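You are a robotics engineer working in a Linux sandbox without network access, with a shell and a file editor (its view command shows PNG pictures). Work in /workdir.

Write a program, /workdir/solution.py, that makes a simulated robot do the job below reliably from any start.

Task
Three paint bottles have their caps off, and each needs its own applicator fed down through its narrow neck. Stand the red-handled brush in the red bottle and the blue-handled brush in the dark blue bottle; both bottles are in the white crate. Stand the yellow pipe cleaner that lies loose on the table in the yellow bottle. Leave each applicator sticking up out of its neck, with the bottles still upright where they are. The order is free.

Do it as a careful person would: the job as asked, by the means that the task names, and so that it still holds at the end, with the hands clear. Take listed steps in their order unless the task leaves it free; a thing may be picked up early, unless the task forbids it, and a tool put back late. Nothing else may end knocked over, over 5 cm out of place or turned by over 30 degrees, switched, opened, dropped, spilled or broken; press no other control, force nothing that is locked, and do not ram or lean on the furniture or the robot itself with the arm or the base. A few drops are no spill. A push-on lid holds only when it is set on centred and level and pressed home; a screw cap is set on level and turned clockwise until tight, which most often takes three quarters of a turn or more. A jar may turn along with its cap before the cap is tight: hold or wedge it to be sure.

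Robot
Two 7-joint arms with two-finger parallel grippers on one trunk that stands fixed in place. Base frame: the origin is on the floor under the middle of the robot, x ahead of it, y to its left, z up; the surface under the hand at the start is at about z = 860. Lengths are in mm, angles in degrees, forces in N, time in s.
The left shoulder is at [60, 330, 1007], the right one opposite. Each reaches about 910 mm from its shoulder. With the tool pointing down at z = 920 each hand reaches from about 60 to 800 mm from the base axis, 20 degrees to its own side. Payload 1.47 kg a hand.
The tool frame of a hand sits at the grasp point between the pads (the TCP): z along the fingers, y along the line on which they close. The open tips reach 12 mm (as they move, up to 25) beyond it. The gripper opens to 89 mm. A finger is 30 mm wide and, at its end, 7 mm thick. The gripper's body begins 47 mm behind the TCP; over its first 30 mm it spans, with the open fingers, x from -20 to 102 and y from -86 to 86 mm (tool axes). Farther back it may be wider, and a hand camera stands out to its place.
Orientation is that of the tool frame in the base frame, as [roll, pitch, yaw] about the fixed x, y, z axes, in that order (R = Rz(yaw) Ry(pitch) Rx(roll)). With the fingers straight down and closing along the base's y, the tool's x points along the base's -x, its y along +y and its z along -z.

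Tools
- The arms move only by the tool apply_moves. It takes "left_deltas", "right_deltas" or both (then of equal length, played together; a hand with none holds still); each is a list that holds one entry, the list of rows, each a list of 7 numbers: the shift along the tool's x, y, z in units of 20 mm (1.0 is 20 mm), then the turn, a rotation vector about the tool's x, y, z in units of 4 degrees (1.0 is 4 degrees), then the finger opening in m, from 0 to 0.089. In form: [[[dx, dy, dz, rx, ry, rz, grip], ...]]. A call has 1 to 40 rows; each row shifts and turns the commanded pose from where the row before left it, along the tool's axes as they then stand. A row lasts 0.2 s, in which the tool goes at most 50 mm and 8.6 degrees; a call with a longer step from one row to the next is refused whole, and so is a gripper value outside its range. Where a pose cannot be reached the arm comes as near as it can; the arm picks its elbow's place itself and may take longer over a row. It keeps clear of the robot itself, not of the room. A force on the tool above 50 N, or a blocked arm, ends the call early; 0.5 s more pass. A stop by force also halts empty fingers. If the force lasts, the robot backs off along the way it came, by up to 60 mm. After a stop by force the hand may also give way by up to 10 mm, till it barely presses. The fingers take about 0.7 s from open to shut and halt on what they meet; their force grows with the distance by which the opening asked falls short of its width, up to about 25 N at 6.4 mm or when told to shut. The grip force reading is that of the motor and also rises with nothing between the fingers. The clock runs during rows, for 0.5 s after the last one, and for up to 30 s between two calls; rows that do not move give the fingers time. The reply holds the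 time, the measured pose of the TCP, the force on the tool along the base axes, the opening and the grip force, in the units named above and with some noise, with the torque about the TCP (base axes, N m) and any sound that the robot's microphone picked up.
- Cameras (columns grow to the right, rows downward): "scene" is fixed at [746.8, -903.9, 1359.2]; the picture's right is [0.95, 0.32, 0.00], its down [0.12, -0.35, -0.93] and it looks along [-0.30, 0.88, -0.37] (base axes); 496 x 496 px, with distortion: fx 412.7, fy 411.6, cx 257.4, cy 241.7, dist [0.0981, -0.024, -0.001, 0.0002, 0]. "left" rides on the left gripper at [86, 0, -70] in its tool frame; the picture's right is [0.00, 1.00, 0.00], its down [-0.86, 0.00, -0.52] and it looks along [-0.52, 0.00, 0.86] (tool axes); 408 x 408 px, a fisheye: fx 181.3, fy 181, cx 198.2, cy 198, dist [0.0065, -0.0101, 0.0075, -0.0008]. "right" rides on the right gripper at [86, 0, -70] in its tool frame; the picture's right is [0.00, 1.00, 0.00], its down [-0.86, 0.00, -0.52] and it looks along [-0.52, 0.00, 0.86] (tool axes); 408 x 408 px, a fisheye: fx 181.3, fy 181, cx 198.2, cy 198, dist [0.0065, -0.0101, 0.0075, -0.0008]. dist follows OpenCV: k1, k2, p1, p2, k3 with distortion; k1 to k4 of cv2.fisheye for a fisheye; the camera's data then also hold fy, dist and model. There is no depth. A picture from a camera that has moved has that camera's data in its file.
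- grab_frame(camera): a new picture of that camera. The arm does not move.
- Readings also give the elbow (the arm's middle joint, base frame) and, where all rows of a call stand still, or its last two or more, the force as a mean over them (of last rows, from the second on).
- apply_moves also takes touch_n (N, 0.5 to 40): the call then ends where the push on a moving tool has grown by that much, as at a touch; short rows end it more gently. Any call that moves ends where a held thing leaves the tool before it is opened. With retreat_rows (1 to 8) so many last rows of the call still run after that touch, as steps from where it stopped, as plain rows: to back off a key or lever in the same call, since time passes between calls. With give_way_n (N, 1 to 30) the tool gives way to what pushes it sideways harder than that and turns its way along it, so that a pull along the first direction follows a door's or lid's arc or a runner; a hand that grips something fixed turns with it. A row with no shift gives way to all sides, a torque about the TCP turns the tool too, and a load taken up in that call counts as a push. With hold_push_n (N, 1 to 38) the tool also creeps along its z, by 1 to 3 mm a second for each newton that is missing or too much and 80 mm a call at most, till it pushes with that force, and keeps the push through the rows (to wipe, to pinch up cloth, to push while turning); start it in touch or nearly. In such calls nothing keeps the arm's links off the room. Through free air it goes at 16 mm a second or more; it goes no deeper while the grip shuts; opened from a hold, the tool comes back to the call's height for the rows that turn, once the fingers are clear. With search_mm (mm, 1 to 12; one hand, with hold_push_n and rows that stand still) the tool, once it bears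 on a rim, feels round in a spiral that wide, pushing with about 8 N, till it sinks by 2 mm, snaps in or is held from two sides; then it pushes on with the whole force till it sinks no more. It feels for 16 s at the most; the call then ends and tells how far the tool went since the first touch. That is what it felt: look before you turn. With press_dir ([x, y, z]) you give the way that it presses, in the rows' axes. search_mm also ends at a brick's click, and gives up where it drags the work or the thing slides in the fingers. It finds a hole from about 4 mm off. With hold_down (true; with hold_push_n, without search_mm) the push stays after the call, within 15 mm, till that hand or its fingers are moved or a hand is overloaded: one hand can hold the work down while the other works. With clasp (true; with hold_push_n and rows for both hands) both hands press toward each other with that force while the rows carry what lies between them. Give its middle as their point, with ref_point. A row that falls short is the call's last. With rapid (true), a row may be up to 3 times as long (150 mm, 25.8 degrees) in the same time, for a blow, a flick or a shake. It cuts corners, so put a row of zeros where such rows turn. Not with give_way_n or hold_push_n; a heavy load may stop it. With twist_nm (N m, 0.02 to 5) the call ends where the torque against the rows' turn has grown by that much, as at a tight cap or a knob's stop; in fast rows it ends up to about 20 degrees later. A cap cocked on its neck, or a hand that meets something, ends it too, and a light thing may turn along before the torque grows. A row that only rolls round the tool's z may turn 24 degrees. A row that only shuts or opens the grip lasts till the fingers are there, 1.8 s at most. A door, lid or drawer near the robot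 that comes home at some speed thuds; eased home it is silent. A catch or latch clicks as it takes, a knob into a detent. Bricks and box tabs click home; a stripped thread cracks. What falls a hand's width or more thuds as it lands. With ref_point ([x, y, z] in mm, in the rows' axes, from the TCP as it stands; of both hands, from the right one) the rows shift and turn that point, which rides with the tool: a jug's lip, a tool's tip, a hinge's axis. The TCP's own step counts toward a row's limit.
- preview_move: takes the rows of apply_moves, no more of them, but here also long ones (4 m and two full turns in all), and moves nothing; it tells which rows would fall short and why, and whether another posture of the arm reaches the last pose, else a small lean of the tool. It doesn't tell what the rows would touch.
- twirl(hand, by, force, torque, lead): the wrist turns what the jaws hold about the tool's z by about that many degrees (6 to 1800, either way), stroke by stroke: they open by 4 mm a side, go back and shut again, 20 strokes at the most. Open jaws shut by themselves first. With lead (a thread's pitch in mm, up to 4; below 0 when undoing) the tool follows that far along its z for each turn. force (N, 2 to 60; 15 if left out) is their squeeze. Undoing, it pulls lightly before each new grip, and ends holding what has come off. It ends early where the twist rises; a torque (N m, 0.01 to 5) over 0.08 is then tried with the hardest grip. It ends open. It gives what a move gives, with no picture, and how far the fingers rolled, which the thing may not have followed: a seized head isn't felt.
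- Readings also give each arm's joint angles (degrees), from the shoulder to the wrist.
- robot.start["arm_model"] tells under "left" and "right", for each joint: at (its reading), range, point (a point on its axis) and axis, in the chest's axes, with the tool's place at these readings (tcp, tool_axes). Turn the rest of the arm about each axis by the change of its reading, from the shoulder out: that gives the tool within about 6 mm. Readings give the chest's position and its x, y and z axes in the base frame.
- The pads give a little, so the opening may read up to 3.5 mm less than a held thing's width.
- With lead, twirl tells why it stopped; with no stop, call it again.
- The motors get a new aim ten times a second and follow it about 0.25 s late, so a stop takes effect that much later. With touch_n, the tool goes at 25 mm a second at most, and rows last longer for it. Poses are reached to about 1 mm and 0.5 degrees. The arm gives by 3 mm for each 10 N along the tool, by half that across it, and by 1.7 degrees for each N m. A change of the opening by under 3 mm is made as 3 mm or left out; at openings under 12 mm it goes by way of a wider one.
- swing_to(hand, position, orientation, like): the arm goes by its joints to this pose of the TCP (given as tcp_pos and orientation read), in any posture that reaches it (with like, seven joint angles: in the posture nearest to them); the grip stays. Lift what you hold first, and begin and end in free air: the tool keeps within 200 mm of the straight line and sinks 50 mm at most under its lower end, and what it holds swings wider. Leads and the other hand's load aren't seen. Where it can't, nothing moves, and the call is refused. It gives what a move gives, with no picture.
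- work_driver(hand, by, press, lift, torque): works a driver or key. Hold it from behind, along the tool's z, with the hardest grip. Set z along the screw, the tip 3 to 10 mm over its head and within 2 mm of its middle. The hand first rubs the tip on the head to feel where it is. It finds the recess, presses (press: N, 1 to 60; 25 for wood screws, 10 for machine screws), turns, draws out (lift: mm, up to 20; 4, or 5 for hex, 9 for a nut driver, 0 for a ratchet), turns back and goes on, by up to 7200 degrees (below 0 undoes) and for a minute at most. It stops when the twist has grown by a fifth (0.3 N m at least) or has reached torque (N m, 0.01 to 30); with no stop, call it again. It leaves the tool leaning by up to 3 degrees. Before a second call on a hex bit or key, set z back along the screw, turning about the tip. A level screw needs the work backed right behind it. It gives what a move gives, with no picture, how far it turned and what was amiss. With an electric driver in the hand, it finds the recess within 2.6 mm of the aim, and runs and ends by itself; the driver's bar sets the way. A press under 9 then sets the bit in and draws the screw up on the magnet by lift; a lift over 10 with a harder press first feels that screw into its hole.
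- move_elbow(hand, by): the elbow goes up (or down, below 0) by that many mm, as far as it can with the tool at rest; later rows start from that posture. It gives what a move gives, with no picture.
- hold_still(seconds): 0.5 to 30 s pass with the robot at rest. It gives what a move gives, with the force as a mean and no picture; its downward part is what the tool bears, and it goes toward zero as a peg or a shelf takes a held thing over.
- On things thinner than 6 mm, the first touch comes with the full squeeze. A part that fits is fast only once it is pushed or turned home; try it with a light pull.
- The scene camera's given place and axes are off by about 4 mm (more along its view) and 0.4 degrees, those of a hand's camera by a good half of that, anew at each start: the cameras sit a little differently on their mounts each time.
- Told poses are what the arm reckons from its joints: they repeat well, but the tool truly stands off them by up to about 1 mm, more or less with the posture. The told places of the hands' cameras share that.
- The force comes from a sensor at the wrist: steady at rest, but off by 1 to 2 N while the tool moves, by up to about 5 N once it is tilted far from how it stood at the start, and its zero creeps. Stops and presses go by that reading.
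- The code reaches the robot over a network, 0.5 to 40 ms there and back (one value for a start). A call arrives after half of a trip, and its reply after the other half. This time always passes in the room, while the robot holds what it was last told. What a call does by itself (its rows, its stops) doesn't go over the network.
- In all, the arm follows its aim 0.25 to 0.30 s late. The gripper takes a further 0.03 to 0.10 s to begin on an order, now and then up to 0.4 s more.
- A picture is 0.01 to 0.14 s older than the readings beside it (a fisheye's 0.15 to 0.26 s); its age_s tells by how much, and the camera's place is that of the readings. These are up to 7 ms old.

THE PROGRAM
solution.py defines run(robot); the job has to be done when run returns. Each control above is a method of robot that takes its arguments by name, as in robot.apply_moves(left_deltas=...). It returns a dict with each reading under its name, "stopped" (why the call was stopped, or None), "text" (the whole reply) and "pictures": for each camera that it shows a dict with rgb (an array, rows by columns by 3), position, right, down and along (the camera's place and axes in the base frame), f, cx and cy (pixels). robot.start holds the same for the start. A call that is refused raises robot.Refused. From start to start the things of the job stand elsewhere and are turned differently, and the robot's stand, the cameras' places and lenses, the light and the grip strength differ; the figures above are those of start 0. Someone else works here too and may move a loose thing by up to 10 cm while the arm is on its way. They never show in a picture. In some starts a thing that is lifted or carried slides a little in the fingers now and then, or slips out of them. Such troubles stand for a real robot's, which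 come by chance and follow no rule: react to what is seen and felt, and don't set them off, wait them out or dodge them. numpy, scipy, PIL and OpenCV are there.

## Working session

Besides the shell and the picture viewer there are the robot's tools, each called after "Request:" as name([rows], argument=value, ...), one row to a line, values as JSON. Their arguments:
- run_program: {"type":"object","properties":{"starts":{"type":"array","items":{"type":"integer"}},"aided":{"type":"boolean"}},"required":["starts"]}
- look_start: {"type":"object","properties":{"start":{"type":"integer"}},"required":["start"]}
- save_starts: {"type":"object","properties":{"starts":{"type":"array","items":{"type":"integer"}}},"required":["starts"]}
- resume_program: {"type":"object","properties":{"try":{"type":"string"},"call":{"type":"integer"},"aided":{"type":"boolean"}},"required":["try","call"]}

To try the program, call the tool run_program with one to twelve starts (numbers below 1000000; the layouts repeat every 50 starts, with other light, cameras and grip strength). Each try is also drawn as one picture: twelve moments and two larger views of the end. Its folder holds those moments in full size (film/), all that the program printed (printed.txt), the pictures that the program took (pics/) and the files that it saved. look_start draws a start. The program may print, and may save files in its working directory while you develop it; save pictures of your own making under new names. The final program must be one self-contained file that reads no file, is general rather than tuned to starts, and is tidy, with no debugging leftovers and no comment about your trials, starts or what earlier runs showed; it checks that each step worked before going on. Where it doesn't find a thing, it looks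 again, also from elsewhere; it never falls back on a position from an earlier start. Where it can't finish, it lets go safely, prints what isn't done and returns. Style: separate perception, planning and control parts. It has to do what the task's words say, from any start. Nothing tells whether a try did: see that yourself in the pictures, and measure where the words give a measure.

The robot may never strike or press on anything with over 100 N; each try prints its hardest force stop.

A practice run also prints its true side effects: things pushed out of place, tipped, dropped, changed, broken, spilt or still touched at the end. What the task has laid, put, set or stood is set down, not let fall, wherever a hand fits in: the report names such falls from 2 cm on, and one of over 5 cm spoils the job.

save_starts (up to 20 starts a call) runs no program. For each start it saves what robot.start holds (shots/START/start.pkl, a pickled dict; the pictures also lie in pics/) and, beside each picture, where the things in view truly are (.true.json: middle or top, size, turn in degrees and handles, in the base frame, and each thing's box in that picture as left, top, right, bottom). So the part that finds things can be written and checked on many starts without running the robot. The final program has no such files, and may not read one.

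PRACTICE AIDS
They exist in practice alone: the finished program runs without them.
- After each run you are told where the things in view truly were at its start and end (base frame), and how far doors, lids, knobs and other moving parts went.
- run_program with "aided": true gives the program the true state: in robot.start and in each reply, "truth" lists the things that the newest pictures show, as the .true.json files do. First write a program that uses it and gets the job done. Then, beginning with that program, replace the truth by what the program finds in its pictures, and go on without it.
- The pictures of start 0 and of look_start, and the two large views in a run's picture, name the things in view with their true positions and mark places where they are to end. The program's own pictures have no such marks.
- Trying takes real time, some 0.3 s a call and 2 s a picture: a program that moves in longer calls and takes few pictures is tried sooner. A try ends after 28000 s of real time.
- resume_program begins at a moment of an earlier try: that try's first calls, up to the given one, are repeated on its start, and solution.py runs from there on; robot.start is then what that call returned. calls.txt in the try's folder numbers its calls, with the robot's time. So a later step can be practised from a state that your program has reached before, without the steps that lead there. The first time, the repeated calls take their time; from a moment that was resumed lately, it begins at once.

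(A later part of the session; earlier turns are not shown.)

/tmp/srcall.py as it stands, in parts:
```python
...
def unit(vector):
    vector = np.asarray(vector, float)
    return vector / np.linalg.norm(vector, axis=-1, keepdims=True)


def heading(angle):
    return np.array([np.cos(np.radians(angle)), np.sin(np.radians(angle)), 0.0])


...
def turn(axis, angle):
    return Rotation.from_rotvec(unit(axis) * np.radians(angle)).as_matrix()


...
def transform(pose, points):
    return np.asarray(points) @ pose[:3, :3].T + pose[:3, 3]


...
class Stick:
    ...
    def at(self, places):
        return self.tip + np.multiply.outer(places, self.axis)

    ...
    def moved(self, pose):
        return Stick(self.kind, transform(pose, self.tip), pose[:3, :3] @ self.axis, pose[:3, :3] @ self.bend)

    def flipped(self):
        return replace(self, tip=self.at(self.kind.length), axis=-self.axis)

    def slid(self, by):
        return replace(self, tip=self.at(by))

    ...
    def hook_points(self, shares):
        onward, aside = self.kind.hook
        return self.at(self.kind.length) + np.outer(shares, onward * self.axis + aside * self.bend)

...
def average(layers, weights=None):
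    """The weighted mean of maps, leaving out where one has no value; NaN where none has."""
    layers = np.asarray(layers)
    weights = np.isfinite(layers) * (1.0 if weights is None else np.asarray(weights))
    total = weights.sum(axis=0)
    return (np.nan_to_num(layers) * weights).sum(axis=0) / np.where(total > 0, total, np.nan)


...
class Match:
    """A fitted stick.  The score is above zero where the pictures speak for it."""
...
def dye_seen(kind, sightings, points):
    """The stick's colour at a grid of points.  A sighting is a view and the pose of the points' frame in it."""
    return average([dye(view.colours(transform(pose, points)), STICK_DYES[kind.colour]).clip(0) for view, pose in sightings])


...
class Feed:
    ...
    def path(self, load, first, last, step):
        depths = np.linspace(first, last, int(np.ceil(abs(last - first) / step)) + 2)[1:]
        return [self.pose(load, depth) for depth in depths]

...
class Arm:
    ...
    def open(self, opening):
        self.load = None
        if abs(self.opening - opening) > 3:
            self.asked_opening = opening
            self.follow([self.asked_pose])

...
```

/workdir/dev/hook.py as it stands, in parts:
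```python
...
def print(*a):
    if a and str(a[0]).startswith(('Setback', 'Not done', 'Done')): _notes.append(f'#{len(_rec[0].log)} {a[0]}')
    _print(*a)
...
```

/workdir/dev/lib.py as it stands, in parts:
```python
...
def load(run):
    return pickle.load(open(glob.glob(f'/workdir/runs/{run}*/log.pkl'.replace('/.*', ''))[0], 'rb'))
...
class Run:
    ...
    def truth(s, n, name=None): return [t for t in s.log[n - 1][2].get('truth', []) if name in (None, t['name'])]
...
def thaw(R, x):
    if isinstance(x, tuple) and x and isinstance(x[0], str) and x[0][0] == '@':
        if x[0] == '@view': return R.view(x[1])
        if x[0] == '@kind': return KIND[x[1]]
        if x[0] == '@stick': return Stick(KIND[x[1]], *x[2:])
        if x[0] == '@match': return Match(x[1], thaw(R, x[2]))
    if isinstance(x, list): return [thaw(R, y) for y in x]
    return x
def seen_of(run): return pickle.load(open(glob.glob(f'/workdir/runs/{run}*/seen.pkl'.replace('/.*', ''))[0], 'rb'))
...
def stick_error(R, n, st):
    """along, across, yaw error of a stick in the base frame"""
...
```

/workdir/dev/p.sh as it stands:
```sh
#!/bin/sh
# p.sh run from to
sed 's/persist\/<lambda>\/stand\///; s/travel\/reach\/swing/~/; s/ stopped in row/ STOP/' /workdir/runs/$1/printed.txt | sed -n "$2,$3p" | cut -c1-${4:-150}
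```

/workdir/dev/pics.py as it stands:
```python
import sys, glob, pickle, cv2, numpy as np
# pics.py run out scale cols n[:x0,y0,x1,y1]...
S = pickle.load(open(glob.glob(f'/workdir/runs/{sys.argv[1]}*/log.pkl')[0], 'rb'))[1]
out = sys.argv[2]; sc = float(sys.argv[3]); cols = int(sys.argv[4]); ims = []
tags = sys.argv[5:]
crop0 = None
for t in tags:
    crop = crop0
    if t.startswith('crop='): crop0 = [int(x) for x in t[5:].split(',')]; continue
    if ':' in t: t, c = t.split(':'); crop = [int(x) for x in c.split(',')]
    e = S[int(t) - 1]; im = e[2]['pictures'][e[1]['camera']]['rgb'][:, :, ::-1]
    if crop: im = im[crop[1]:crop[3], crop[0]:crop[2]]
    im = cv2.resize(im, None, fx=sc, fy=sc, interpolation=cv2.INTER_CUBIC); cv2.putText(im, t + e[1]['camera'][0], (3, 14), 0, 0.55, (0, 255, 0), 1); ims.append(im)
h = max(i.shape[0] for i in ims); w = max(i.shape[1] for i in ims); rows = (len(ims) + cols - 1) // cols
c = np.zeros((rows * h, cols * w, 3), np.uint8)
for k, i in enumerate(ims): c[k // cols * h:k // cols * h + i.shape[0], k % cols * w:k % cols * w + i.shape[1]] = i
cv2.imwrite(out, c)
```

```bash
cd /workdir && tail -12 runs/013_start16/printed.txt | cut -c1-200 | grep -v '^\.\.\.' ; python3 dev/score.py -kpipe find_lying,confirm_lying,find_held,right_way_round 013_start16 | cut -c1-170 | head -70
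```

```text
  #393 pic right persist/<lambda>/stand/feed/look
  #394 693s swing persist/rest/park/travel/reach/swing r [330.0, -470.0, 1199.7] q [-27, -40, 0, 116, 1, 88, -8] F [-0.3, -0.3, -0.3] w 88.7 
  #395 695s swing persist/rest/park/travel/reach/swing/swing l [452.0, 211.1, 1131.1] q [16, -40, 0, 140, 2, 43, -5] F [-1.0, 1.1, -0.7] w 55.2 
  #396 697s swing persist/rest/park/travel/reach/swing/swing l [330.0, 469.2, 1200.2] q [-27, -40, 0, 116, 1, 88, -8] F [-0.1, 1.2, -0.3] w 55.2 
Done: all three applicators stand in their bottles.
#218 Setback: the pipe cleaner sits too far along in the right hand to be handed over.
#258 Setback: the pipe cleaner sits too far along in the right hand to be handed over.
#298 Setback: the pipe cleaner sits too far along in the right hand to be handed over.
#338 Setback: the pipe cleaner sits too far along in the right hand to be handed over.
#396 Done: all three applicators stand in their bottles.
cpu 80.9
013/16 #16  find_lying    pipe locate  along  -3.0 across  1.7 yaw   nan tilt  0.0 
013/16 #62  find_lying    pipe locate  along  -1.5 across  1.3 yaw   nan tilt  0.0 
013/16 #166 find_lying    pipe pinch   along   0.6 across  0.5 yaw   nan tilt  0.0 
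013/16 #169 confirm_lying pipe pinch   along  -1.4 across  1.0 yaw   nan tilt  0.0 
013/16 #195 find_lying    pipe locate  along   4.8 across 16.6 yaw   nan tilt  0.0 
013/16 #198 find_lying    pipe pinch   along  -2.8 across 16.6 yaw   nan tilt  0.0 
013/16 #201 confirm_lying pipe pinch   along   4.8 across 16.8 yaw   nan tilt  0.0 
013/16 #211 find_held     pipe offer   along  15.5 across 17.6 yaw    31 tilt -179.2 | guess along   4.4 across 18.1 yaw    32 tilt -179.7 
013/16 #211 right_way_rou pipe offer   along   0.5 across  3.0 yaw  -133 tilt -0.8 | guess along  15.5 across 17.6 yaw    31 tilt -179.2 
013/16 #235 find_lying    pipe locate  along   0.9 across  6.0 yaw   nan tilt  0.0 
013/16 #238 find_lying    pipe pinch   along   3.4 across  2.7 yaw   nan tilt  0.0 
013/16 #241 confirm_lying pipe pinch   along   0.9 across  5.6 yaw   nan tilt  0.0 
013/16 #251 find_held     pipe offer   along   7.3 across  5.9 yaw    34 tilt  0.9 | guess along   0.8 across  6.0 yaw    34 tilt  0.2 
013/16 #251 right_way_rou pipe offer   along  -1.8 across  3.9 yaw    19 tilt 179.1 | guess along   7.3 across  5.9 yaw    34 tilt  0.9 
013/16 #275 find_lying    pipe locate  along  -3.8 across 10.1 yaw   nan tilt  0.0 
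013/16 #278 find_lying    pipe pinch   along  -1.8 across 11.4 yaw   nan tilt  0.0 
013/16 #281 confirm_lying pipe pinch   along  -3.7 across 11.2 yaw   nan tilt  0.0 
013/16 #291 find_held     pipe offer   along  18.3 across 14.8 yaw    92 tilt  1.1 | guess along  -4.6 across 12.9 yaw    92 tilt  0.1 
013/16 #291 right_way_rou pipe offer   along  -2.3 across  2.8 yaw   -33 tilt 178.9 | guess along  18.3 across 14.8 yaw    92 tilt  1.1 
013/16 #315 find_lying    pipe locate  along  -3.8 across 10.6 yaw   nan tilt  0.0 
013/16 #318 find_lying    pipe pinch   along  -0.8 across 11.3 yaw   nan tilt  0.0 
013/16 #321 confirm_lying pipe pinch   along  -3.8 across 11.4 yaw   nan tilt  0.0 
013/16 #331 find_held     pipe offer   along  17.7 across 15.1 yaw    89 tilt  1.4 | guess along  -3.7 across 13.3 yaw    89 tilt  0.2 
013/16 #331 right_way_rou pipe offer   along  -1.7 across  2.4 yaw   -36 tilt 178.6 | guess along  17.7 across 15.1 yaw    89 tilt  1.4 
013/16 #355 find_lying    pipe locate  along  -3.6 across 10.9 yaw   nan tilt  0.0 
013/16 #358 find_lying    pipe pinch   along  -2.5 across 11.0 yaw   nan tilt  0.0 
013/16 #361 confirm_lying pipe pinch   along  -3.5 across 11.5 yaw   nan tilt  0.0 
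013/16 #371 find_held     pipe offer   along  16.7 across 15.3 yaw    92 tilt  1.0 | guess along  -3.3 across 13.1 yaw    92 tilt  0.1 
013/16 #371 right_way_rou pipe offer   along   1.7 across  1.8 yaw    -8 tilt  1.0 | guess along  16.7 across 15.3 yaw    92 tilt  1.0 
013/16 #385 find_held     pipe aim     along  -4.3 across  0.9 yaw    -3 tilt -0.2 | guess along   1.6 across  1.6 yaw    -3 tilt -0.8 
013/16 #389 find_held     pipe enter   along   0.2 across  1.4 yaw    -2 tilt  0.2 | guess along  -4.7 across  1.4 yaw    -2 tilt  0.1 
```

```bash
cd /workdir && grep -n "Setback" runs/013_start16/printed.txt | head -3; dev/p.sh 013_start16 165 222 170
```

```text
219:Setback: the pipe cleaner sits too far along in the right hand to be handed over.
260:Setback: the pipe cleaner sits too far along in the right hand to be handed over.
301:Setback: the pipe cleaner sits too far along in the right hand to be handed over.
  #165 282s swing pick_up/reach/swing r [218.1, -174.2, 1084.9] q [47, -50, -1, 137, -1, 93, -134] F [-0.3, -0.2, 0.1] w 88.7 
  #166 pic right pick_up/pinch/look
  #167 283s apply pick_up/pinch/open r [218.3, -174.3, 1085.1] q [47, -50, -1, 137, -1, 93, -134] F [-0.3, -0.1, 0.1] w 23.6 
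  #168 291s apply pick_up/pinch/feel r [218.7, -174.3, 913.8] q [46, -51, -2, 165, -1, 66, -134] F [-0.1, 0.1, 0.1] w 23.6 
  #169 pic right pick_up/pinch/look
  #170 292s apply pick_up/pinch/line r [218.1, -176.5, 897.4] q [46, -51, -2, 168, -2, 63, -135] F [-0.2, -0.1, 0.2] w 23.6 
  #171 294s apply pick_up/pinch/feel r [218.5, -176.2, 885.1] q [46, -50, -2, 169, -2, 60, -135] F [-0.1, -0.1, 0.2] w 23.6 STOP 7 (right hand): the force on the tool cha
  #172 295s apply pick_up/pinch/grip r [218.4, -176.2, 885.0] q [46, -50, -2, 169, -2, 60, -135] F [-0.1, -0.1, 0.2] w 3.7 
  #173 297s apply pick_up/pinch/line r [217.5, -176.8, 1085.7] q [48, -50, -2, 136, -1, 93, -134] F [-0.2, 0.0, 0.0] w 4.0 
  #174 299s swing pick_up/lay_down/~ r [332.3, 47.8, 1102.0] q [51, -2, 2, 97, 0, 84, -80] F [-0.2, 0.1, 0.3] w 4.0 
  #175 307s apply pick_up/lay_down/feel r [332.5, 47.8, 912.8] q [50, 3, 3, 122, 0, 54, -80] F [-0.1, 0.1, 0.1] w 4.3 
  #176 310s apply pick_up/lay_down/feel r [332.2, 47.4, 900.5] q [50, 4, 3, 123, 0, 52, -80] F [-0.4, 0.2, 0.6] w 4.3 
  #177 311s apply pick_up/lay_down/open r [332.2, 47.4, 900.5] q [50, 4, 3, 123, 0, 52, -80] F [-0.4, 0.1, 0.4] w 30.1 
  #178 313s apply pick_up/lay_down/line r [332.6, 47.8, 1084.2] q [49, -2, 5, 100, 0, 82, -80] F [-0.2, 0.0, 0.2] w 30.1 
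  #179 314s swing pick_up/locate/search_table/survey/reach/swing l [318.9, 292.7, 1109.6] q [6, -54, 0, 139, 3, 80, -14] F [-0.2, 0.5, -0.1] w 88.7 
  #180 pic left pick_up/locate/search_table/survey/look
  #181 316s apply pick_up/locate/search_table/survey/open r [332.3, 47.9, 1084.2] q [49, -2, 5, 100, 0, 82, -80] F [-0.2, 0.0, 0.1] w 88.3 
  #182 318s swing pick_up/locate/search_table/survey/reach/swing r [318.7, -192.9, 1109.6] q [29, -48, 0, 136, -2, 77, 9] F [-0.1, 0.1, 0.1] w 88.3 
  #183 pic right pick_up/locate/search_table/survey/look
  #184 320s swing pick_up/locate/search_table/survey/reach/swing l [388.8, 232.9, 1110.2] q [15, -38, 0, 131, 1, 72, -4] F [-0.1, 0.3, -0.5] w 88.7 
  #185 pic left pick_up/locate/search_table/survey/look
  #186 321s swing pick_up/locate/search_table/survey/reach/swing r [389.8, -132.0, 1110.8] q [32, -29, 0, 125, -3, 69, 13] F [0.1, 0.0, 0.4] w 88.3 
  #187 pic right pick_up/locate/search_table/survey/look
  #188 323s swing pick_up/locate/search_table/survey/reach/swing l [319.0, 172.4, 1110.0] q [32, -45, 1, 135, -2, 76, 13] F [-0.2, 0.5, -0.5] w 88.7 
  #189 pic left pick_up/locate/search_table/survey/look
  #190 324s swing pick_up/locate/search_table/survey/reach/swing r [318.9, -72.0, 1110.2] q [47, -32, 1, 127, -6, 72, 29] F [0.0, 0.1, 0.3] w 88.3 
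  #191 pic right pick_up/locate/search_table/survey/look
  #192 326s swing pick_up/locate/search_table/survey/reach/swing l [458.3, 232.1, 1110.3] q [12, -24, 0, 122, 2, 68, -7] F [-0.3, 0.2, -0.2] w 88.7 
  #193 pic left pick_up/locate/search_table/survey/look
  #194 328s swing pick_up/locate/search_table/survey/reach/swing r [458.5, -131.9, 1110.0] q [26, -18, 0, 116, -1, 66, 7] F [-0.2, 0.0, 0.1] w 88.3 
  #195 pic right pick_up/locate/search_table/survey/look
  #196 336s swing pick_up/park/~ l [329.9, 470.4, 1200.6] q [-27, -39, 0, 116, 1, 88, -8] F [-0.5, 0.6, -0.3] w 88.7 
  #197 339s swing pick_up/reach/swing r [353.4, 7.9, 1084.9] q [43, -5, 4, 104, 0, 82, 89] F [-0.3, -0.1, 0.1] w 88.3 
  #198 pic right pick_up/pinch/look
  #199 340s apply pick_up/pinch/open r [353.4, 8.0, 1084.9] q [43, -5, 4, 104, 0, 82, 89] F [-0.3, -0.1, 0.2] w 23.6 
  #200 348s apply pick_up/pinch/feel r [353.8, 7.5, 914.9] q [42, 0, 6, 126, 0, 54, 89] F [-0.1, 0.2, 0.1] w 23.6 
  #201 pic right pick_up/pinch/look
  #202 349s apply pick_up/pinch/line r [353.0, 6.4, 899.0] q [42, 0, 6, 128, 0, 51, 89] F [-0.1, 0.2, 0.3] w 23.6 
  #203 351s apply pick_up/pinch/feel r [352.9, 6.1, 885.5] q [42, 1, 6, 129, 0, 49, 89] F [-0.2, 0.0, 0.6] w 23.6 STOP 10 (right hand): the force on the tool changed by a
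  #204 352s apply pick_up/pinch/grip r [352.9, 6.1, 885.4] q [42, 1, 6, 129, 0, 49, 89] F [-0.1, 0.1, 0.2] w 3.1 
  #205 354s apply pick_up/pinch/line r [353.2, 6.3, 1084.8] q [41, -6, 7, 104, 0, 82, 88] F [-0.1, 0.1, -0.1] w 3.1 
  #206 356s swing hand_over/offer/~ r [353.1, 6.1, 1145.5] q [40, -4, 7, 92, 0, 92, 88] F [-0.4, 0.2, 0.5] w 3.1 
  #207 361s swing hand_over/offer/~ r [425.4, -22.9, 1128.4] q [17, -22, 0, 145, 107, 65, -127] F [-0.3, 0.4, 1.0] w 3.1 
  #208 364s swing hand_over/offer/~ l [316.5, 16.3, 1181.6] q [52, -52, -1, 154, 8, 15, -29] F [-0.8, -0.6, -1.2] w 88.7 
  #209 pic left hand_over/offer/measure_load/look
  #210 365s apply hand_over/offer/measure_load/line r [420.1, -48.9, 1128.3] q [15, -25, -2, 148, 103, 68, -125] F [-0.1, 0.3, 0.4] w 3.1 
  #211 pic left hand_over/offer/measure_load/look
  #212 368s swing hand_over/offer/lay_down/park/~ l [329.1, 470.2, 1200.0] q [-27, -40, 0, 116, 1, 88, -8] F [0.2, 0.8, -0.7] w 88.7 
  #213 371s swing hand_over/offer/lay_down/~ r [340.2, 12.6, 1145.1] q [28, -15, -1, 116, 50, 81, -102] F [0.0, 0.2, 0.4] w 3.1 
  #214 372s swing hand_over/offer/lay_down/~ r [396.5, -16.1, 1085.0] q [39, -3, 3, 101, 1, 82, -92] F [-0.2, 0.0, 0.2] w 3.1 
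  #215 381s apply hand_over/offer/lay_down/feel r [397.0, -16.9, 895.2] q [38, 3, 4, 125, 0, 51, -92] F [-0.6, -0.1, 0.1] w 3.1 
  #216 383s apply hand_over/offer/lay_down/feel r [397.1, -16.7, 885.1] q [38, 4, 4, 126, 0, 50, -92] F [-0.1, 0.2, 0.2] w 3.1 
  #217 384s apply hand_over/offer/lay_down/open r [397.2, -16.6, 885.3] q [38, 4, 4, 126, 0, 50, -92] F [0.0, -0.1, 0.5] w 30.1 
  #218 386s apply hand_over/offer/lay_down/line r [397.2, -16.6, 1084.5] q [37, -3, 5, 101, 1, 82, -92] F [-0.1, -0.2, -0.2] w 30.1 
Setback: the pipe cleaner sits too far along in the right hand to be handed over.
  #219 387s swing locate/search_table/survey/reach/swing l [318.4, 291.5, 1110.2] q [5, -54, 0, 139, 3, 80, -14] F [-0.2, 0.6, -0.3] w 88.7 
  #220 pic left locate/search_table/survey/look
  #221 388s apply locate/search_table/survey/open r [397.0, -16.6, 1084.3] q [37, -3, 5, 101, 1, 82, -92] F [-0.3, -0.1, 0.0] w 88.3 
```

```bash
cd /workdir && python3 dev/pics.py 013_start16 v/a.png 1.2 3 169 201 241 281 321 361 && python3 dev/pics.py 013_start16 v/b.png 1.2 3 211 251 291 331 371 385 && python3 - <<'E'
import sys; sys.path.insert(0,'dev')
from lib import *
R=Run('013_start16')
for n in (166,169,195,201,211,235,241,251,275,281,291,321,331,361,371): print(n, R.truth(n,'pipe cleaner'))
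E
```

```text
166 [{'name': 'pipe cleaner', 'centre': [276.0, -172.0, 855.0], 'size': [10.0, 24.0, 167.0], 'yaw': 90.0, 'tilt': 90, 'foot_top_z': [842.0, 867.0]}]
169 [{'name': 'pipe cleaner', 'centre': [276.0, -172.0, 855.0], 'size': [10.0, 24.0, 167.0], 'yaw': 90.0, 'tilt': 90, 'foot_top_z': [842.0, 867.0]}]
195 [{'name': 'pipe cleaner', 'centre': [367.0, -1.0, 870.0], 'size': [10.0, 24.0, 167.0], 'yaw': -131.0, 'tilt': 90, 'foot_top_z': [858.0, 882.0]}]
201 [{'name': 'pipe cleaner', 'centre': [367.0, -1.0, 870.0], 'size': [10.0, 24.0, 167.0], 'yaw': -131.0, 'tilt': 90, 'foot_top_z': [858.0, 882.0]}]
211 [{'name': 'pipe cleaner', 'centre': [421.0, -35.0, 1144.0], 'size': [10.0, 24.0, 167.0], 'yaw': -42.0, 'tilt': 180, 'foot_top_z': [1060.0, 1228.0]}]
235 [{'name': 'pipe cleaner', 'centre': [378.0, -13.0, 863.0], 'size': [10.0, 24.0, 167.0], 'yaw': -135.0, 'tilt': 90, 'foot_top_z': [855.0, 870.0]}]
241 [{'name': 'pipe cleaner', 'centre': [378.0, -13.0, 863.0], 'size': [10.0, 24.0, 167.0], 'yaw': -135.0, 'tilt': 90, 'foot_top_z': [855.0, 870.0]}]
251 [{'name': 'pipe cleaner', 'centre': [433.0, -29.0, 1147.0], 'size': [10.0, 24.0, 167.0], 'yaw': -90.0, 'tilt': 0, 'foot_top_z': [1063.0, 1231.0]}]
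275 [{'name': 'pipe cleaner', 'centre': [394.0, -2.0, 863.0], 'size': [10.0, 24.0, 167.0], 'yaw': 45.0, 'tilt': 90, 'foot_top_z': [855.0, 870.0]}]
281 [{'name': 'pipe cleaner', 'centre': [394.0, -2.0, 863.0], 'size': [10.0, 24.0, 167.0], 'yaw': 45.0, 'tilt': 90, 'foot_top_z': [855.0, 870.0]}]
291 [{'name': 'pipe cleaner', 'centre': [432.0, -30.0, 1195.0], 'size': [10.0, 24.0, 167.0], 'yaw': -102.0, 'tilt': 0, 'foot_top_z': [1111.0, 1278.0]}]
321 [{'name': 'pipe cleaner', 'centre': [395.0, -1.0, 863.0], 'size': [10.0, 24.0, 167.0], 'yaw': 45.0, 'tilt': 90, 'foot_top_z': [855.0, 870.0]}]
331 [{'name': 'pipe cleaner', 'centre': [432.0, -30.0, 1195.0], 'size': [10.0, 24.0, 167.0], 'yaw': -99.0, 'tilt': 0, 'foot_top_z': [1111.0, 1279.0]}]
361 [{'name': 'pipe cleaner', 'centre': [394.0, -1.0, 863.0], 'size': [10.0, 24.0, 167.0], 'yaw': 45.0, 'tilt': 90, 'foot_top_z': [855.0, 870.0]}]
371 [{'name': 'pipe cleaner', 'centre': [432.0, -30.0, 1194.0], 'size': [10.0, 24.0, 167.0], 'yaw': -98.0, 'tilt': 0, 'foot_top_z': [1111.0, 1278.0]}]
```

View /workdir/v/a.png

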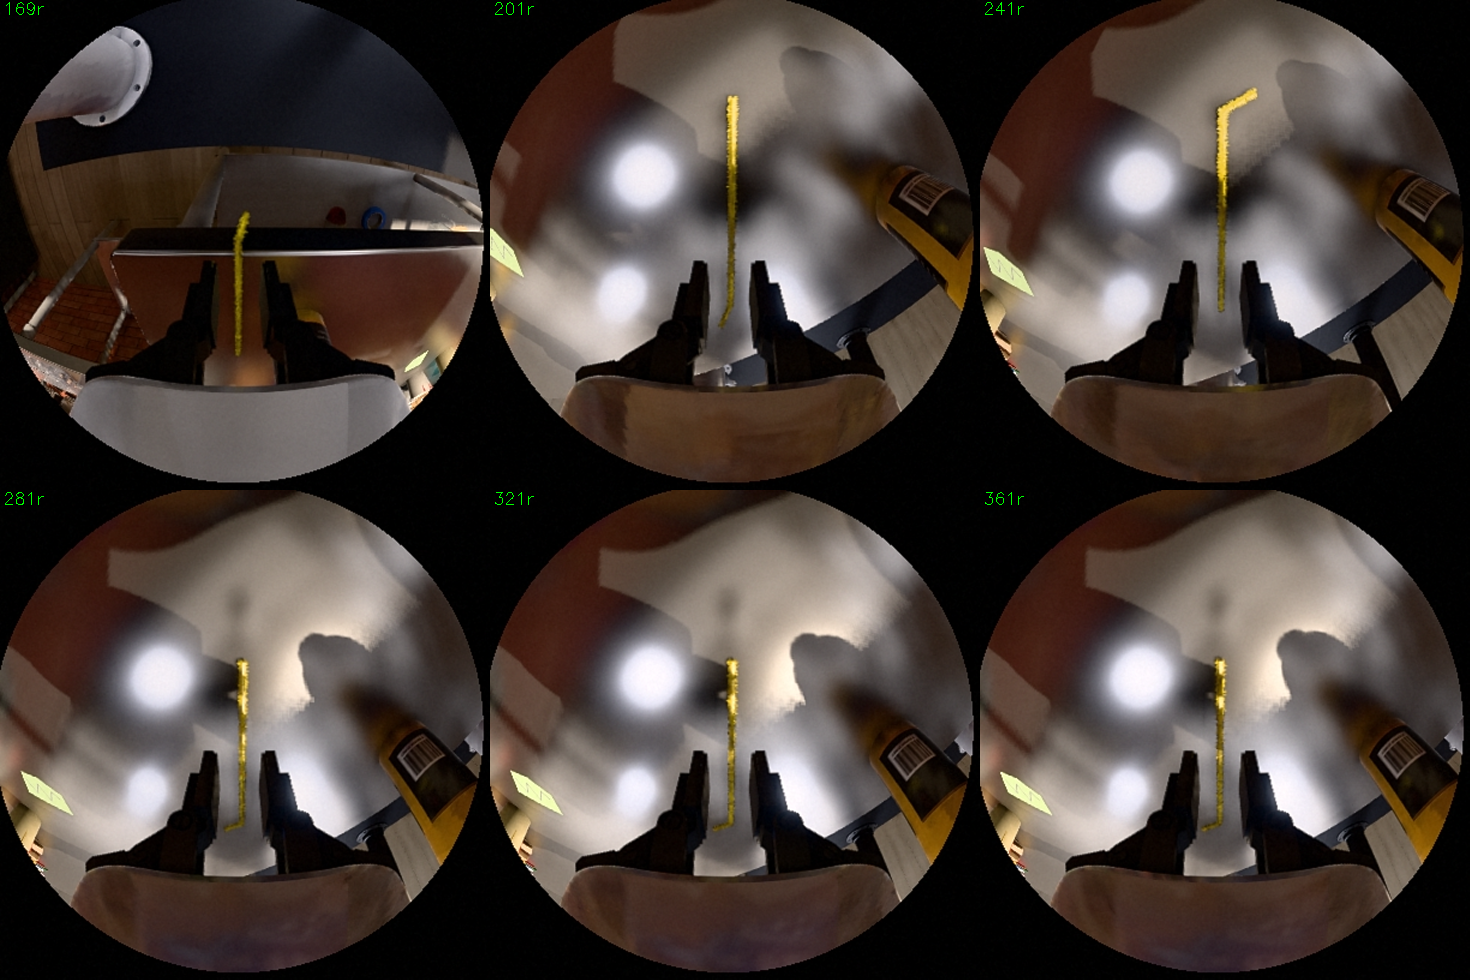

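View /workdir/v/b.png

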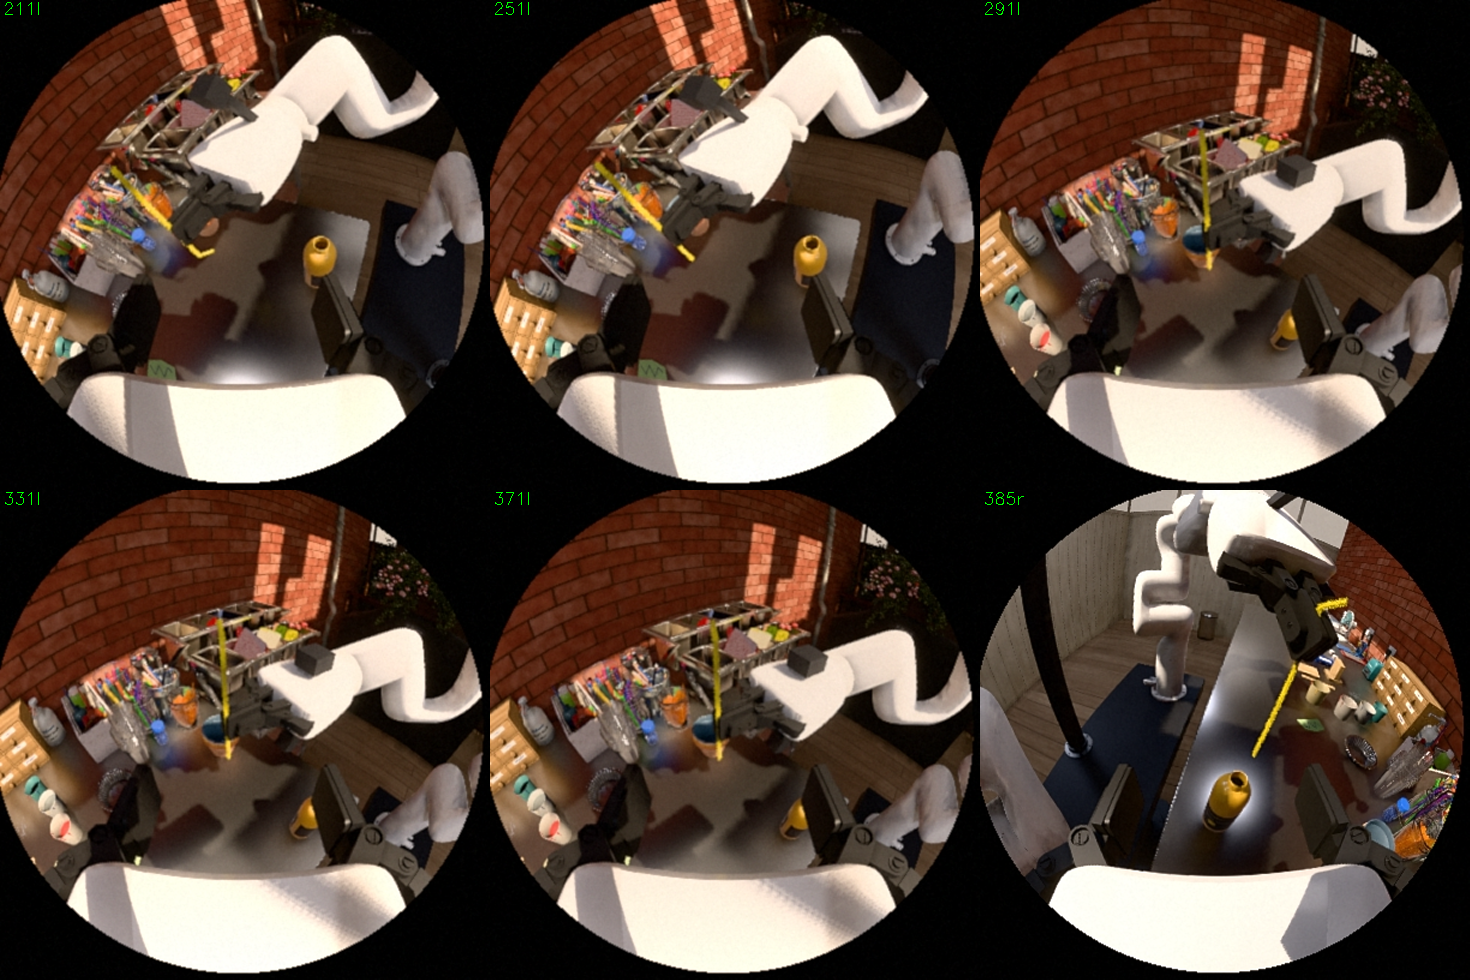

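```bash
cd /workdir && cat > dev/hookscore.py <<'E'
import sys, os; sys.path.insert(0,'/workdir/dev')
from lib import *
import srcall as S
runs=[os.path.basename(d) for a in sys.argv[1:] for d in sorted(glob.glob(f'/workdir/runs/{a}*'))]
got=[]
orig=S.fit_hook
def spy(*a):
    r=orig(*a); got.append(r); return r
S.fit_hook=spy
for run in runs:
    R=Run(run+'/.')
    for name,n,a,r,who in seen_of(run+'/.'):
        if name not in ('find_lying','right_way_round'): continue
        k=a[0][1]
        if k!='pipe cleaner': continue
        a=thaw(R,a); got.clear()
        r=getattr(S,name)(*a)
        if not got: print(run,n,'none'); continue
        P=a[1][-1][1] if name=='right_way_round' else np.eye(4)
        t=R.truth(n,'pipe cleaner') or R.truth(n-2,'pipe cleaner')
        es=[stick_error(R,n,m.stick.moved(P)) for m in got]
        f=lambda m,e: '%.2f bend %s err %s'%(m.score,np.round(m.stick.bend,1), 'none' if e is None else '%5.1f %4.1f %4.0f'%(e[0],e[1],e[3]))
        print(f'{run[:3]}/{run[9:]:2} #{n:<3} {who[-1][:6]:6}', ' | '.join(f(m,e) for m,e in zip(got,es)))
E
python3 dev/hookscore.py 012 013 2>&1 | cut -c1-150 | head -100
```

```text
012/0  #16  search -0.08 bend [0.  0.5 0.9] err   3.0 16.1    0 | 0.14 bend [ 0.  -0.1 -1. ] err   2.5  1.5    0
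012/0  #130 pinch  0.22 bend [ 0.  0. -1.] err   6.0  1.9    0 | 0.43 bend [ 0.   0.4 -0.9] err   0.5  2.4    0
012/0  #143 offer  0.50 bend [-0.  -0.8  0.6] err  -4.9  3.4    0 | 0.46 bend [ 0.  -0.8 -0.6] err  13.4 13.6  180
012/0  #169 search -0.13 bend [ 0.  -0.3 -1. ] err  -1.6 17.3    0 | -0.08 bend [-0.   0.3  1. ] err   0.1  1.5    0
012/0  #172 pinch  0.10 bend [-0.   0.1  1. ] err   6.4  0.7    0 | 0.21 bend [ 0.  0. -1.] err  -1.4 17.3    0
012/0  #188 offer  0.56 bend [ 0.  -0.5 -0.9] err  -2.7  5.2    0 | 0.44 bend [ 0.  -1.  -0.3] err  11.7 11.8  180
012/1  #16  search 0.00 bend [0.  0.5 0.9] err   6.5 15.9    0 | 0.21 bend [-0.  -0.2 -1. ] err  -0.5  2.7    0
012/1  #131 pinch  0.07 bend [ 0.  -0.2 -1. ] err   1.0  2.8    0 | 0.35 bend [ 0.   0.4 -0.9] err  -2.5  2.9    0
012/1  #144 offer  0.60 bend [-0.  -0.6  0.8] err   1.6  1.4    0 | 0.51 bend [ 0.  -0.8 -0.6] err   9.9 13.2  180
012/3  #16  search 0.23 bend [ 0.   0.1 -1. ] err  -2.0  1.3    0 | 0.09 bend [0.  0.5 0.9] err   8.0 16.0    0
012/3  #127 pinch  0.27 bend [ 0. -0.  1.] err   8.5 16.8    0 | 0.42 bend [ 0.   0.4 -0.9] err   1.5  2.4    0
012/3  #140 offer  0.60 bend [ 0.  -0.8  0.6] err  -2.6  3.7    0 | 0.49 bend [-0.  -0.8 -0.6] err  11.6 14.3  174
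012/4  #16  search -0.02 bend [0.  0.4 0.9] err   7.5 16.4    0 | 0.11 bend [ 0.   0.2 -1. ] err  -2.0  2.4    0
012/4  #129 pinch  0.22 bend [ 0. -0.  1.] err   6.5 16.7    0 | 0.45 bend [ 0.   0.4 -0.9] err   0.5  3.8    0
012/4  #142 offer  0.59 bend [ 0.  -0.8  0.6] err  -1.5  2.8   -0 | 0.48 bend [-0.  -1.  -0.2] err  11.5  9.3  178
012/4  #150 offer  0.58 bend [ 0.  -0.5  0.9] err   0.8  1.8    0 | 0.40 bend [ 0.  -1.   0.3] err  10.7  5.1  180
012/4  #196 search 0.02 bend [-0.3 -0.  -0.9] err   9.1 12.7    0 | 0.11 bend [1.  0.  0.2] err  -0.6  3.1    0
012/4  #199 pinch  0.46 bend [ 0.8  0.  -0.6] err  -0.0  7.7    0 | 0.16 bend [0.1 0.  1. ] err   8.0 13.9    0
012/4  #211 offer  0.41 bend [-0.  -0.9 -0.3] err  -2.5 17.2    0 | 0.28 bend [ 0.  -1.   0.2] err   7.0 18.0  174
012/5  #16  search 0.25 bend [ 0.   0.1 -1. ] err  -0.0  1.6    0 | 0.04 bend [0.  0.6 0.8] err   5.0 16.0    0
012/5  #129 pinch  0.37 bend [ 0.   0.4 -0.9] err   0.5  3.9    0 | 0.10 bend [-0. -0.  1.] err   5.0 16.7    0
012/5  #142 offer  0.52 bend [-0.  -0.5  0.9] err  -1.2  2.3    0 | 0.52 bend [ 0.  -0.7 -0.7] err  12.2 15.4  180
012/6  #16  search 0.17 bend [ 0.   0.2 -1. ] err  -2.5  1.6    0 | -0.06 bend [0.  0.6 0.8] err   6.0 15.3    0
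012/6  #101 search 0.16 bend [ 0.   0.2 -1. ] err  -1.0  1.6    0 | -0.05 bend [0.  0.5 0.9] err   7.0 15.6    0
012/6  #153 pinch  0.22 bend [ 0.  -0.1  1. ] err   6.0 17.1    0 | 0.45 bend [-0.   0.4 -0.9] err   0.0  1.0    0
012/6  #166 offer  0.58 bend [ 0.  -0.4  0.9] err   1.2  2.0    1 | 0.46 bend [-0.  -1.  -0.2] err  10.3 11.2  175
013/10 #16  search 0.22 bend [ 0.   0.1 -1. ] err  -1.0  1.9    0 | 0.04 bend [0.  0.4 0.9] err   8.0 16.5    0
013/10 #139 search 0.23 bend [ 0.   0.1 -1. ] err   0.0  1.9    0 | 0.07 bend [0.  0.4 0.9] err   8.0 16.5    0
013/10 #162 search 0.22 bend [ 0.   0.1 -1. ] err   0.5  1.5    0 | 0.07 bend [0.  0.5 0.9] err   7.0 16.2    0
013/10 #185 search 0.24 bend [ 0.   0.1 -1. ] err   0.0  2.2    0 | 0.01 bend [0.  0.3 0.9] err   7.0 16.7    0
013/10 #208 search 0.26 bend [ 0.   0.1 -1. ] err   0.0  1.9    0 | 0.09 bend [0.  0.4 0.9] err   8.0 16.5    0
013/10 #231 search 0.23 bend [ 0.   0.1 -1. ] err  -0.5  1.9    0 | 0.07 bend [0.  0.4 0.9] err   8.5 16.4    0
013/10 #254 search 0.25 bend [ 0.   0.1 -1. ] err  -0.5  1.5    0 | 0.06 bend [0.  0.4 0.9] err   7.5 16.3    0
013/10 #277 search 0.09 bend [0.  0.4 0.9] err   8.0 16.3    0 | 0.24 bend [ 0.   0.1 -1. ] err  -1.0  1.5    0
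013/10 #287 pinch  0.19 bend [ 0.  -0.1  1. ] err   8.0 16.8    0 | 0.47 bend [ 0.   0.4 -0.9] err  -0.5  2.3    0
013/10 #300 offer  0.57 bend [-0.  -0.8  0.6] err  -1.7  3.9    0 | 0.47 bend [ 0.  -1.  -0.2] err   9.7 11.0  180
013/11 #16  search 0.02 bend [-0.   0.1  1. ] err   9.5 16.7    0 | 0.00 bend [-0.   0.3 -1. ] err  -0.5  1.0    0
013/11 #111 search -0.03 bend [-0.   0.3 -1. ] err  -0.5  1.0    0 | 0.01 bend [-0.   0.2  1. ] err  12.0 16.6    0
013/11 #137 search 0.00 bend [-0.   0.3 -1. ] err  -1.0  1.2    0 | 0.06 bend [-0.   0.1  1. ] err  10.5 16.7    0
013/11 #190 pinch  0.48 bend [ 0.  -0.3 -0.9] err   5.4  6.8    0 | 0.60 bend [-0.   0.4 -0.9] err   1.1  0.5    0
013/11 #203 offer  0.37 bend [0.  0.9 0.3] err   6.7  9.0 -178 | 0.53 bend [ 0.  -0.1  1. ] err   0.3  1.9   -0
013/11 #227 search 0.19 bend [ 0.  -0.2  1. ] err   3.1  1.6    0 | -0.05 bend [ 0.  -0.4 -0.9] err   3.9 15.6    0
013/11 #230 pinch  0.43 bend [ 0.  -0.4 -0.9] err   4.1 15.5    0 | 0.26 bend [-0.   0.1 -1. ] err   5.4 16.8    0
013/11 #243 offer  0.59 bend [ 0.   0.5 -0.9] err  -2.5  2.6    0 | 0.48 bend [ 0.   1.  -0.3] err  11.5  8.6  178
013/12 #16  search 0.22 bend [ 0.   0.1 -1. ] err   0.0  1.9    0 | 0.05 bend [0.  0.4 0.9] err   6.5 16.5    0
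013/12 #106 search 0.04 bend [0.  0.4 0.9] err   8.0 16.3    0 | 0.28 bend [ 0.   0.1 -1. ] err  -1.0  1.5    0
013/12 #157 pinch  0.49 bend [ 0.  -0.4 -0.9] err   5.5  5.8    0 | 0.31 bend [ 0.   0.4 -0.9] err  -0.0  1.9    0
013/12 #170 offer  0.61 bend [0.  0.4 0.9] err   1.1  0.4    0 | 0.49 bend [0.  1.  0.3] err  10.9  8.0  180
013/13 #16  search 0.04 bend [0.  0.3 0.9] err   8.5 16.4    0 | 0.15 bend [ 0.   0.1 -1. ] err   0.0  1.3    0
013/13 #128 pinch  0.21 bend [ 0.  -0.1  1. ] err   8.5 16.8    0 | 0.43 bend [ 0.   0.4 -0.9] err  -1.0  2.8    0
013/13 #141 offer  0.60 bend [ 0.  -0.7  0.7] err  -1.4  2.0   -0 | 0.50 bend [-0.  -1.  -0.2] err  10.4  8.5  178
013/14 #16  search 0.03 bend [0.  0.3 0.9] err   6.5 16.4    0 | 0.22 bend [ 0.   0.3 -1. ] err   1.0  2.1    0
013/14 #131 pinch  0.45 bend [-0.   0.4 -0.9] err  -1.5  1.3    0 | 0.50 bend [ 0.  -0.3 -0.9] err   5.5  8.1    0
013/14 #144 offer  0.55 bend [-0.   0.4  0.9] err  -1.2  1.6    0 | 0.46 bend [-0.   1.   0.2] err  10.7  8.7  180
013/15 #16  search 0.24 bend [ 0.   0.2 -1. ] err  -1.0  2.4    0 | 0.12 bend [0.  0.3 1. ] err   5.0 16.6    0
013/15 #102 search 0.07 bend [0.  0.3 1. ] err   4.5 16.6    0 | 0.23 bend [ 0.   0.3 -1. ] err  -0.0  2.6    0
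013/15 #134 search 0.24 bend [ 0.   0.3 -1. ] err   0.5  2.2    0 | 0.09 bend [0.  0.3 1. ] err   5.0 16.5    0
013/15 #185 pinch  0.04 bend [ 0.   0.1 -1. ] err   7.0  1.3    0 | 0.29 bend [ 0.   0.4 -0.9] err  -0.5  2.9    0
013/15 #198 offer  0.48 bend [ 0.  -0.6  0.8] err  -3.6  2.2    0 | 0.45 bend [-0.  -1.  -0.3] err  14.1 11.9  180
013/16 #16  search 0.27 bend [ 0.   0.3 -1. ] err  -3.0  1.7    0 | -0.02 bend [0.  0.4 0.9] err   8.5 16.1    0
013/16 #62  search -0.00 bend [-0.   0.3  1. ] err   8.5 16.4    0 | 0.31 bend [-0.   0.3 -1. ] err  -1.5  1.3    0
013/16 #166 pinch  0.51 bend [-0.   0.4 -0.9] err   0.6  0.5    0 | 0.40 bend [ 0.  -0.3 -1. ] err   4.9  6.1    0
013/16 #195 search 0.05 bend [-0.1 -0.1 -1. ] err   4.8 16.6    0 | 0.01 bend [ 0.  0. -1.] err  -2.3 16.4    0
013/16 #198 pinch  0.23 bend [ 0.  0. -1.] err  -2.8 16.6    0 | 0.08 bend [ 0.  0. -1.] err   8.3 16.6    0
013/16 #211 offer  0.34 bend [ 0.  -1.  -0.1] err   9.0 10.2 -179 | 0.43 bend [ 0.   0.1 -1. ] err   0.5  3.0   -1
013/16 #235 search -0.03 bend [ 0.  0. -1.] err   5.6 13.5    0 | 0.22 bend [-0.6 -0.6 -0.6] err   0.9  6.0    0
013/16 #238 pinch  0.15 bend [ 0.  0. -1.] err   6.6 13.1    0 | 0.26 bend [-0.7 -0.7 -0.3] err   3.4  2.7    0
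013/16 #251 offer  0.35 bend [ 0.   1.  -0.2] err   0.3  1.2    1 | 0.41 bend [-0.   0.9  0.3] err  -1.8  3.9  179
013/16 #275 search 0.10 bend [ 0.1  0.1 -1. ] err  -3.8 10.1    0 | 0.04 bend [-0.1 -0.1 -1. ] err   7.3 11.4    0
013/16 #278 pinch  0.24 bend [ 0.1  0.1 -1. ] err  -1.8 11.4    0 | 0.06 bend [0. 0. 1.] err   8.3 11.4    0
013/16 #291 offer  0.30 bend [-0.   0.9  0.4] err   2.8 18.3    1 | 0.40 bend [ 0.  -0.7 -0.7] err  -2.3  2.8  179
013/16 #315 search 0.08 bend [ 0.1  0.1 -1. ] err  -3.8 10.6    0 | 0.03 bend [-0.1 -0.1 -1. ] err   7.3 12.4    0
013/16 #318 pinch  0.24 bend [ 0.1  0.1 -1. ] err  -0.8 11.3    0 | 0.08 bend [0.1 0.1 1. ] err   7.3 10.8    0
013/16 #331 offer  0.31 bend [ 0.  -1.  -0.3] err   2.7  2.5    1 | 0.39 bend [ 0.  -0.7 -0.7] err  -1.7  2.4  179
013/16 #355 search 0.11 bend [ 0.1  0.1 -1. ] err  -3.6 10.9    0 | 0.07 bend [-0.1 -0.1 -1. ] err   8.1 11.8    0
013/16 #358 pinch  0.24 bend [ 0.1  0.1 -1. ] err  -2.5 11.0    0 | 0.04 bend [0.1 0.1 1. ] err   8.5 11.0    0
013/16 #371 offer  0.33 bend [ 0.  -1.  -0.3] err   1.7  1.8    1 | 0.35 bend [ 0.  -0.8 -0.6] err  -1.2  2.4  179
013/17 #16  search 0.00 bend [-0.   0.3  0.9] err   9.0 16.2    0 | 0.04 bend [-0.   0.8  0.6] err -19.5 14.1    0
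013/17 #53  search 0.04 bend [0.  0.7 0.7] err -18.5 14.9    0 | 0.01 bend [0.  0.4 0.9] err   9.0 16.0    0
013/17 #162 pinch  0.27 bend [ 0. -0.  1.] err   7.5 16.7    0 | 0.42 bend [ 0.   0.4 -0.9] err   0.5  2.8    0
013/17 #175 offer  0.55 bend [0.  0.4 0.9] err   2.8  8.4    1 | 0.39 bend [-0.  -0.9 -0.3] err   9.7  9.7  179
013/18 #16  search 0.14 bend [-0.  -0.5 -0.9] err  -4.0  3.0    0 | 0.04 bend [0.  0.3 0.9] err   9.0 16.8    0
013/18 #69  search 0.04 bend [0.  0.4 0.9] err   7.0 16.4    0 | 0.15 bend [ 0.  -0.2 -1. ] err  -0.5  1.6    0
013/18 #166 pinch  0.11 bend [0.  0.1 1. ] err   6.5 16.7    0 | 0.35 bend [ 0.   0.4 -0.9] err  -1.0  3.4    0
013/18 #179 offer  0.56 bend [-0.  -0.7  0.7] err  -1.2  1.5    0 | 0.46 bend [ 0.  -1.  -0.2] err  10.2  8.7  180
013/7  #16  search -0.08 bend [0.  0.5 0.9] err   6.5 16.0    0 | 0.24 bend [ 0.   0.2 -1. ] err   0.5  1.7    0
013/7  #126 pinch  0.27 bend [0.  0.1 1. ] err   8.5 16.7    0 | 0.41 bend [ 0.   0.4 -0.9] err   0.5  2.9    0
013/7  #139 offer  0.33 bend [-0.   0.3  1. ] err   2.1  6.9    0 | 0.14 bend [ 0.  -0.9 -0.3] err  10.9 10.7  180
013/8  #16  search -0.07 bend [0.  0.3 0.9] err   9.0 16.3    0 | 0.09 bend [ 0.  -0.4 -0.9] err  -3.0  4.8    0
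013/8  #51  search -0.04 bend [0.  0.3 0.9] err   8.0 16.3    0 | 0.13 bend [ 0.  -0.4 -0.9] err  -3.0  4.8    0
013/8  #148 pinch  0.51 bend [-0.   0.4 -0.9] err  -0.5  2.3    0 | 0.24 bend [ 0.  -0.1  1. ] err   8.5 16.8    0
013/8  #161 offer  0.55 bend [ 0.  -0.6  0.8] err  -1.4  1.8   -1 | 0.49 bend [-0.  -0.7 -0.7] err  12.4 14.1  175
013/9  #16  search 0.13 bend [ 0.  -0.4 -0.9] err  -3.5  4.9    0 | 0.02 bend [-0.   0.4  0.9] err   6.5 16.1    0
013/9  #126 pinch  0.28 bend [ 0.  -0.1  1. ] err   7.5 16.8    0 | 0.40 bend [ 0.   0.3 -0.9] err   0.5  1.8    0
013/9  #139 offer  0.61 bend [-0.  -0.7  0.7] err  -2.3  3.0    0 | 0.56 bend [ 0.  -0.7 -0.7] err  11.8 13.9  180
```

```bash
cd /workdir && cat > dev/hookdata.py <<'E'
# collects (stick guess, sightings, truth sign) for pipe-cleaner orientation tests
import sys, os; sys.path.insert(0,'/workdir/dev')
from lib import *
import srcall as S
runs=[os.path.basename(d) for a in sys.argv[1:] for d in sorted(glob.glob(f'/workdir/runs/{a}*'))]
cases=[]
got=[]
orig=S.right_way_round
def spy(*a): got.append(a); return orig(*a)
S.right_way_round=spy
for run in runs:
    R=Run(run+'/.'); last=None
    for name,n,a,r,who in seen_of(run+'/.'):
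        if name not in ('find_lying','right_way_round','confirm_lying'): continue
        if a[0][1]!='pipe cleaner': continue
        a=thaw(R,a); got.clear()
        if name=='confirm_lying':
            st=thaw(R,r)
            if st is None: continue
            got.append((st,[(a[1],np.eye(4))]))
        else: getattr(S,name)(*a)
        if not got: continue
        st,sights=got[0]
        t=[t for k in (n,n-1,n-2,n-4) if isinstance(R.log[k-1][2],dict) for t in R.truth(k,'pipe cleaner')]
        if not t: continue
        t=t[0]; ax=st.moved(sights[-1][1]).axis
        sign=np.sign(ax@heading(t['yaw']+90)) if 45<t['tilt']<135 else np.sign(ax[2]*(90-t['tilt']))
        if sign<0: st=st.flipped()
        for v,_ in sights: v.room=v.room.astype(np.float16)
        cases.append((f'{run[:3]}/{run[9:]:2} #{n:<3} {name[:7]} {who[-1][:6]:6}',st,sights,t))
        for v,_ in sights: del v.rgb
pickle.dump(cases,open('/tmp/hookcases.pkl','wb'))
print(len(cases))
E
python3 dev/hookdata.py 012 013; ls -la /tmp/hookcases.pkl
```

```text
121
-rw-r--r-- 1 agent agent 446825252 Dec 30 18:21 /tmp/hookcases.pkl
```

```bash
cd /workdir && cat > dev/hooktest.py <<'E'
import sys; sys.path.insert(0,'/workdir/dev')
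from lib import *
cases=pickle.load(open('/tmp/hookcases.pkl','rb'))
def fit_hook2(stick, sightings):
    slides, turns, near_tip = np.arange(-16, 16.1, 0.5), np.arange(-180, 180, 5.0), np.arange(1.0, 9.0)
    bends = np.array([turn(stick.axis, angle) @ stick.bend for angle in turns])
    hooks = np.vstack([replace(stick, bend=bend).hook_points(np.linspace(0.25, 0.95, 8)) for bend in bends])
    scores, weights = [], []
    for view, pose in sightings:
        def seen(points):
            return dye_seen(stick.kind, [(view, pose)], points + np.outer(slides, stick.axis)[:, None])
        shaft = seen(stick.at(np.linspace(20, stick.kind.length-20, 20)))
        if not np.isfinite(shaft).any(): continue
        full = max(np.nanmedian(shaft), 0.05)
        def evidence(points):
            return np.nan_to_num(np.minimum(seen(points) / full, 1) - 0.45)
        eye = transform(np.linalg.inv(pose), view.eye)
        distance = np.linalg.norm(eye - stick.at(stick.kind.length/2))
        aside = np.abs((hooks - stick.tip) @ unit(np.cross(stick.axis, eye - stick.tip)))
        telling = np.clip((aside - 2.7) / (1 + distance / 120), 0, 1)
        hook = evidence(hooks)
        hook = np.minimum(hook, hook * telling).reshape(len(slides), len(turns), -1).mean(axis=2)
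        tip = (evidence(stick.at(near_tip)) - evidence(stick.at(-near_tip))).mean(axis=1)
        scores.append(hook + 0.5 * tip[:, None]); weights.append(1/distance)
    scores = np.average(scores, axis=0, weights=weights) + 0.01 * np.cos(np.radians(turns))
    slide, angle = np.unravel_index(scores.argmax(), scores.shape)
    return Match(scores.max(), replace(stick.slid(slides[slide]), bend=bends[angle]))
for tag,st,sights,t in cases:
    for v,_ in sights: v.room=v.room.astype(np.float32)
    o=[f(s,sights) for f in (fit_hook,fit_hook2) for s in (st,st.flipped())]
    b=o[2].stick.moved(sights[-1][1]); d=b.at(83.5)+9*b.bend-t['centre']; al=d@b.axis
    print(tag,'old %5.2f new %5.2f (%.2f) along %5.1f across %4.1f'%(o[0].score-o[1].score,o[2].score-o[3].score,o[2].score,al,np.linalg.norm(d-al*b.axis)))
    for v,_ in sights: v.room=v.room.astype(np.float16)
E
python3 dev/hooktest.py > /tmp/h.txt; for k in "find_ly search" "find_ly pinch" "confirm" "right_w"; do echo "== $k"; grep "$k" /tmp/h.txt | sort -k8,8g | awk '{print $1,$2,$6,$8,$9,$11,$13}' | paste - - | column -t; done
```

```text
== find_ly search
== find_ly pinch
== confirm
== right_wbash: column: command not found
bash: column: command not found
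bash: column: command not found
bash: column: command not found
```

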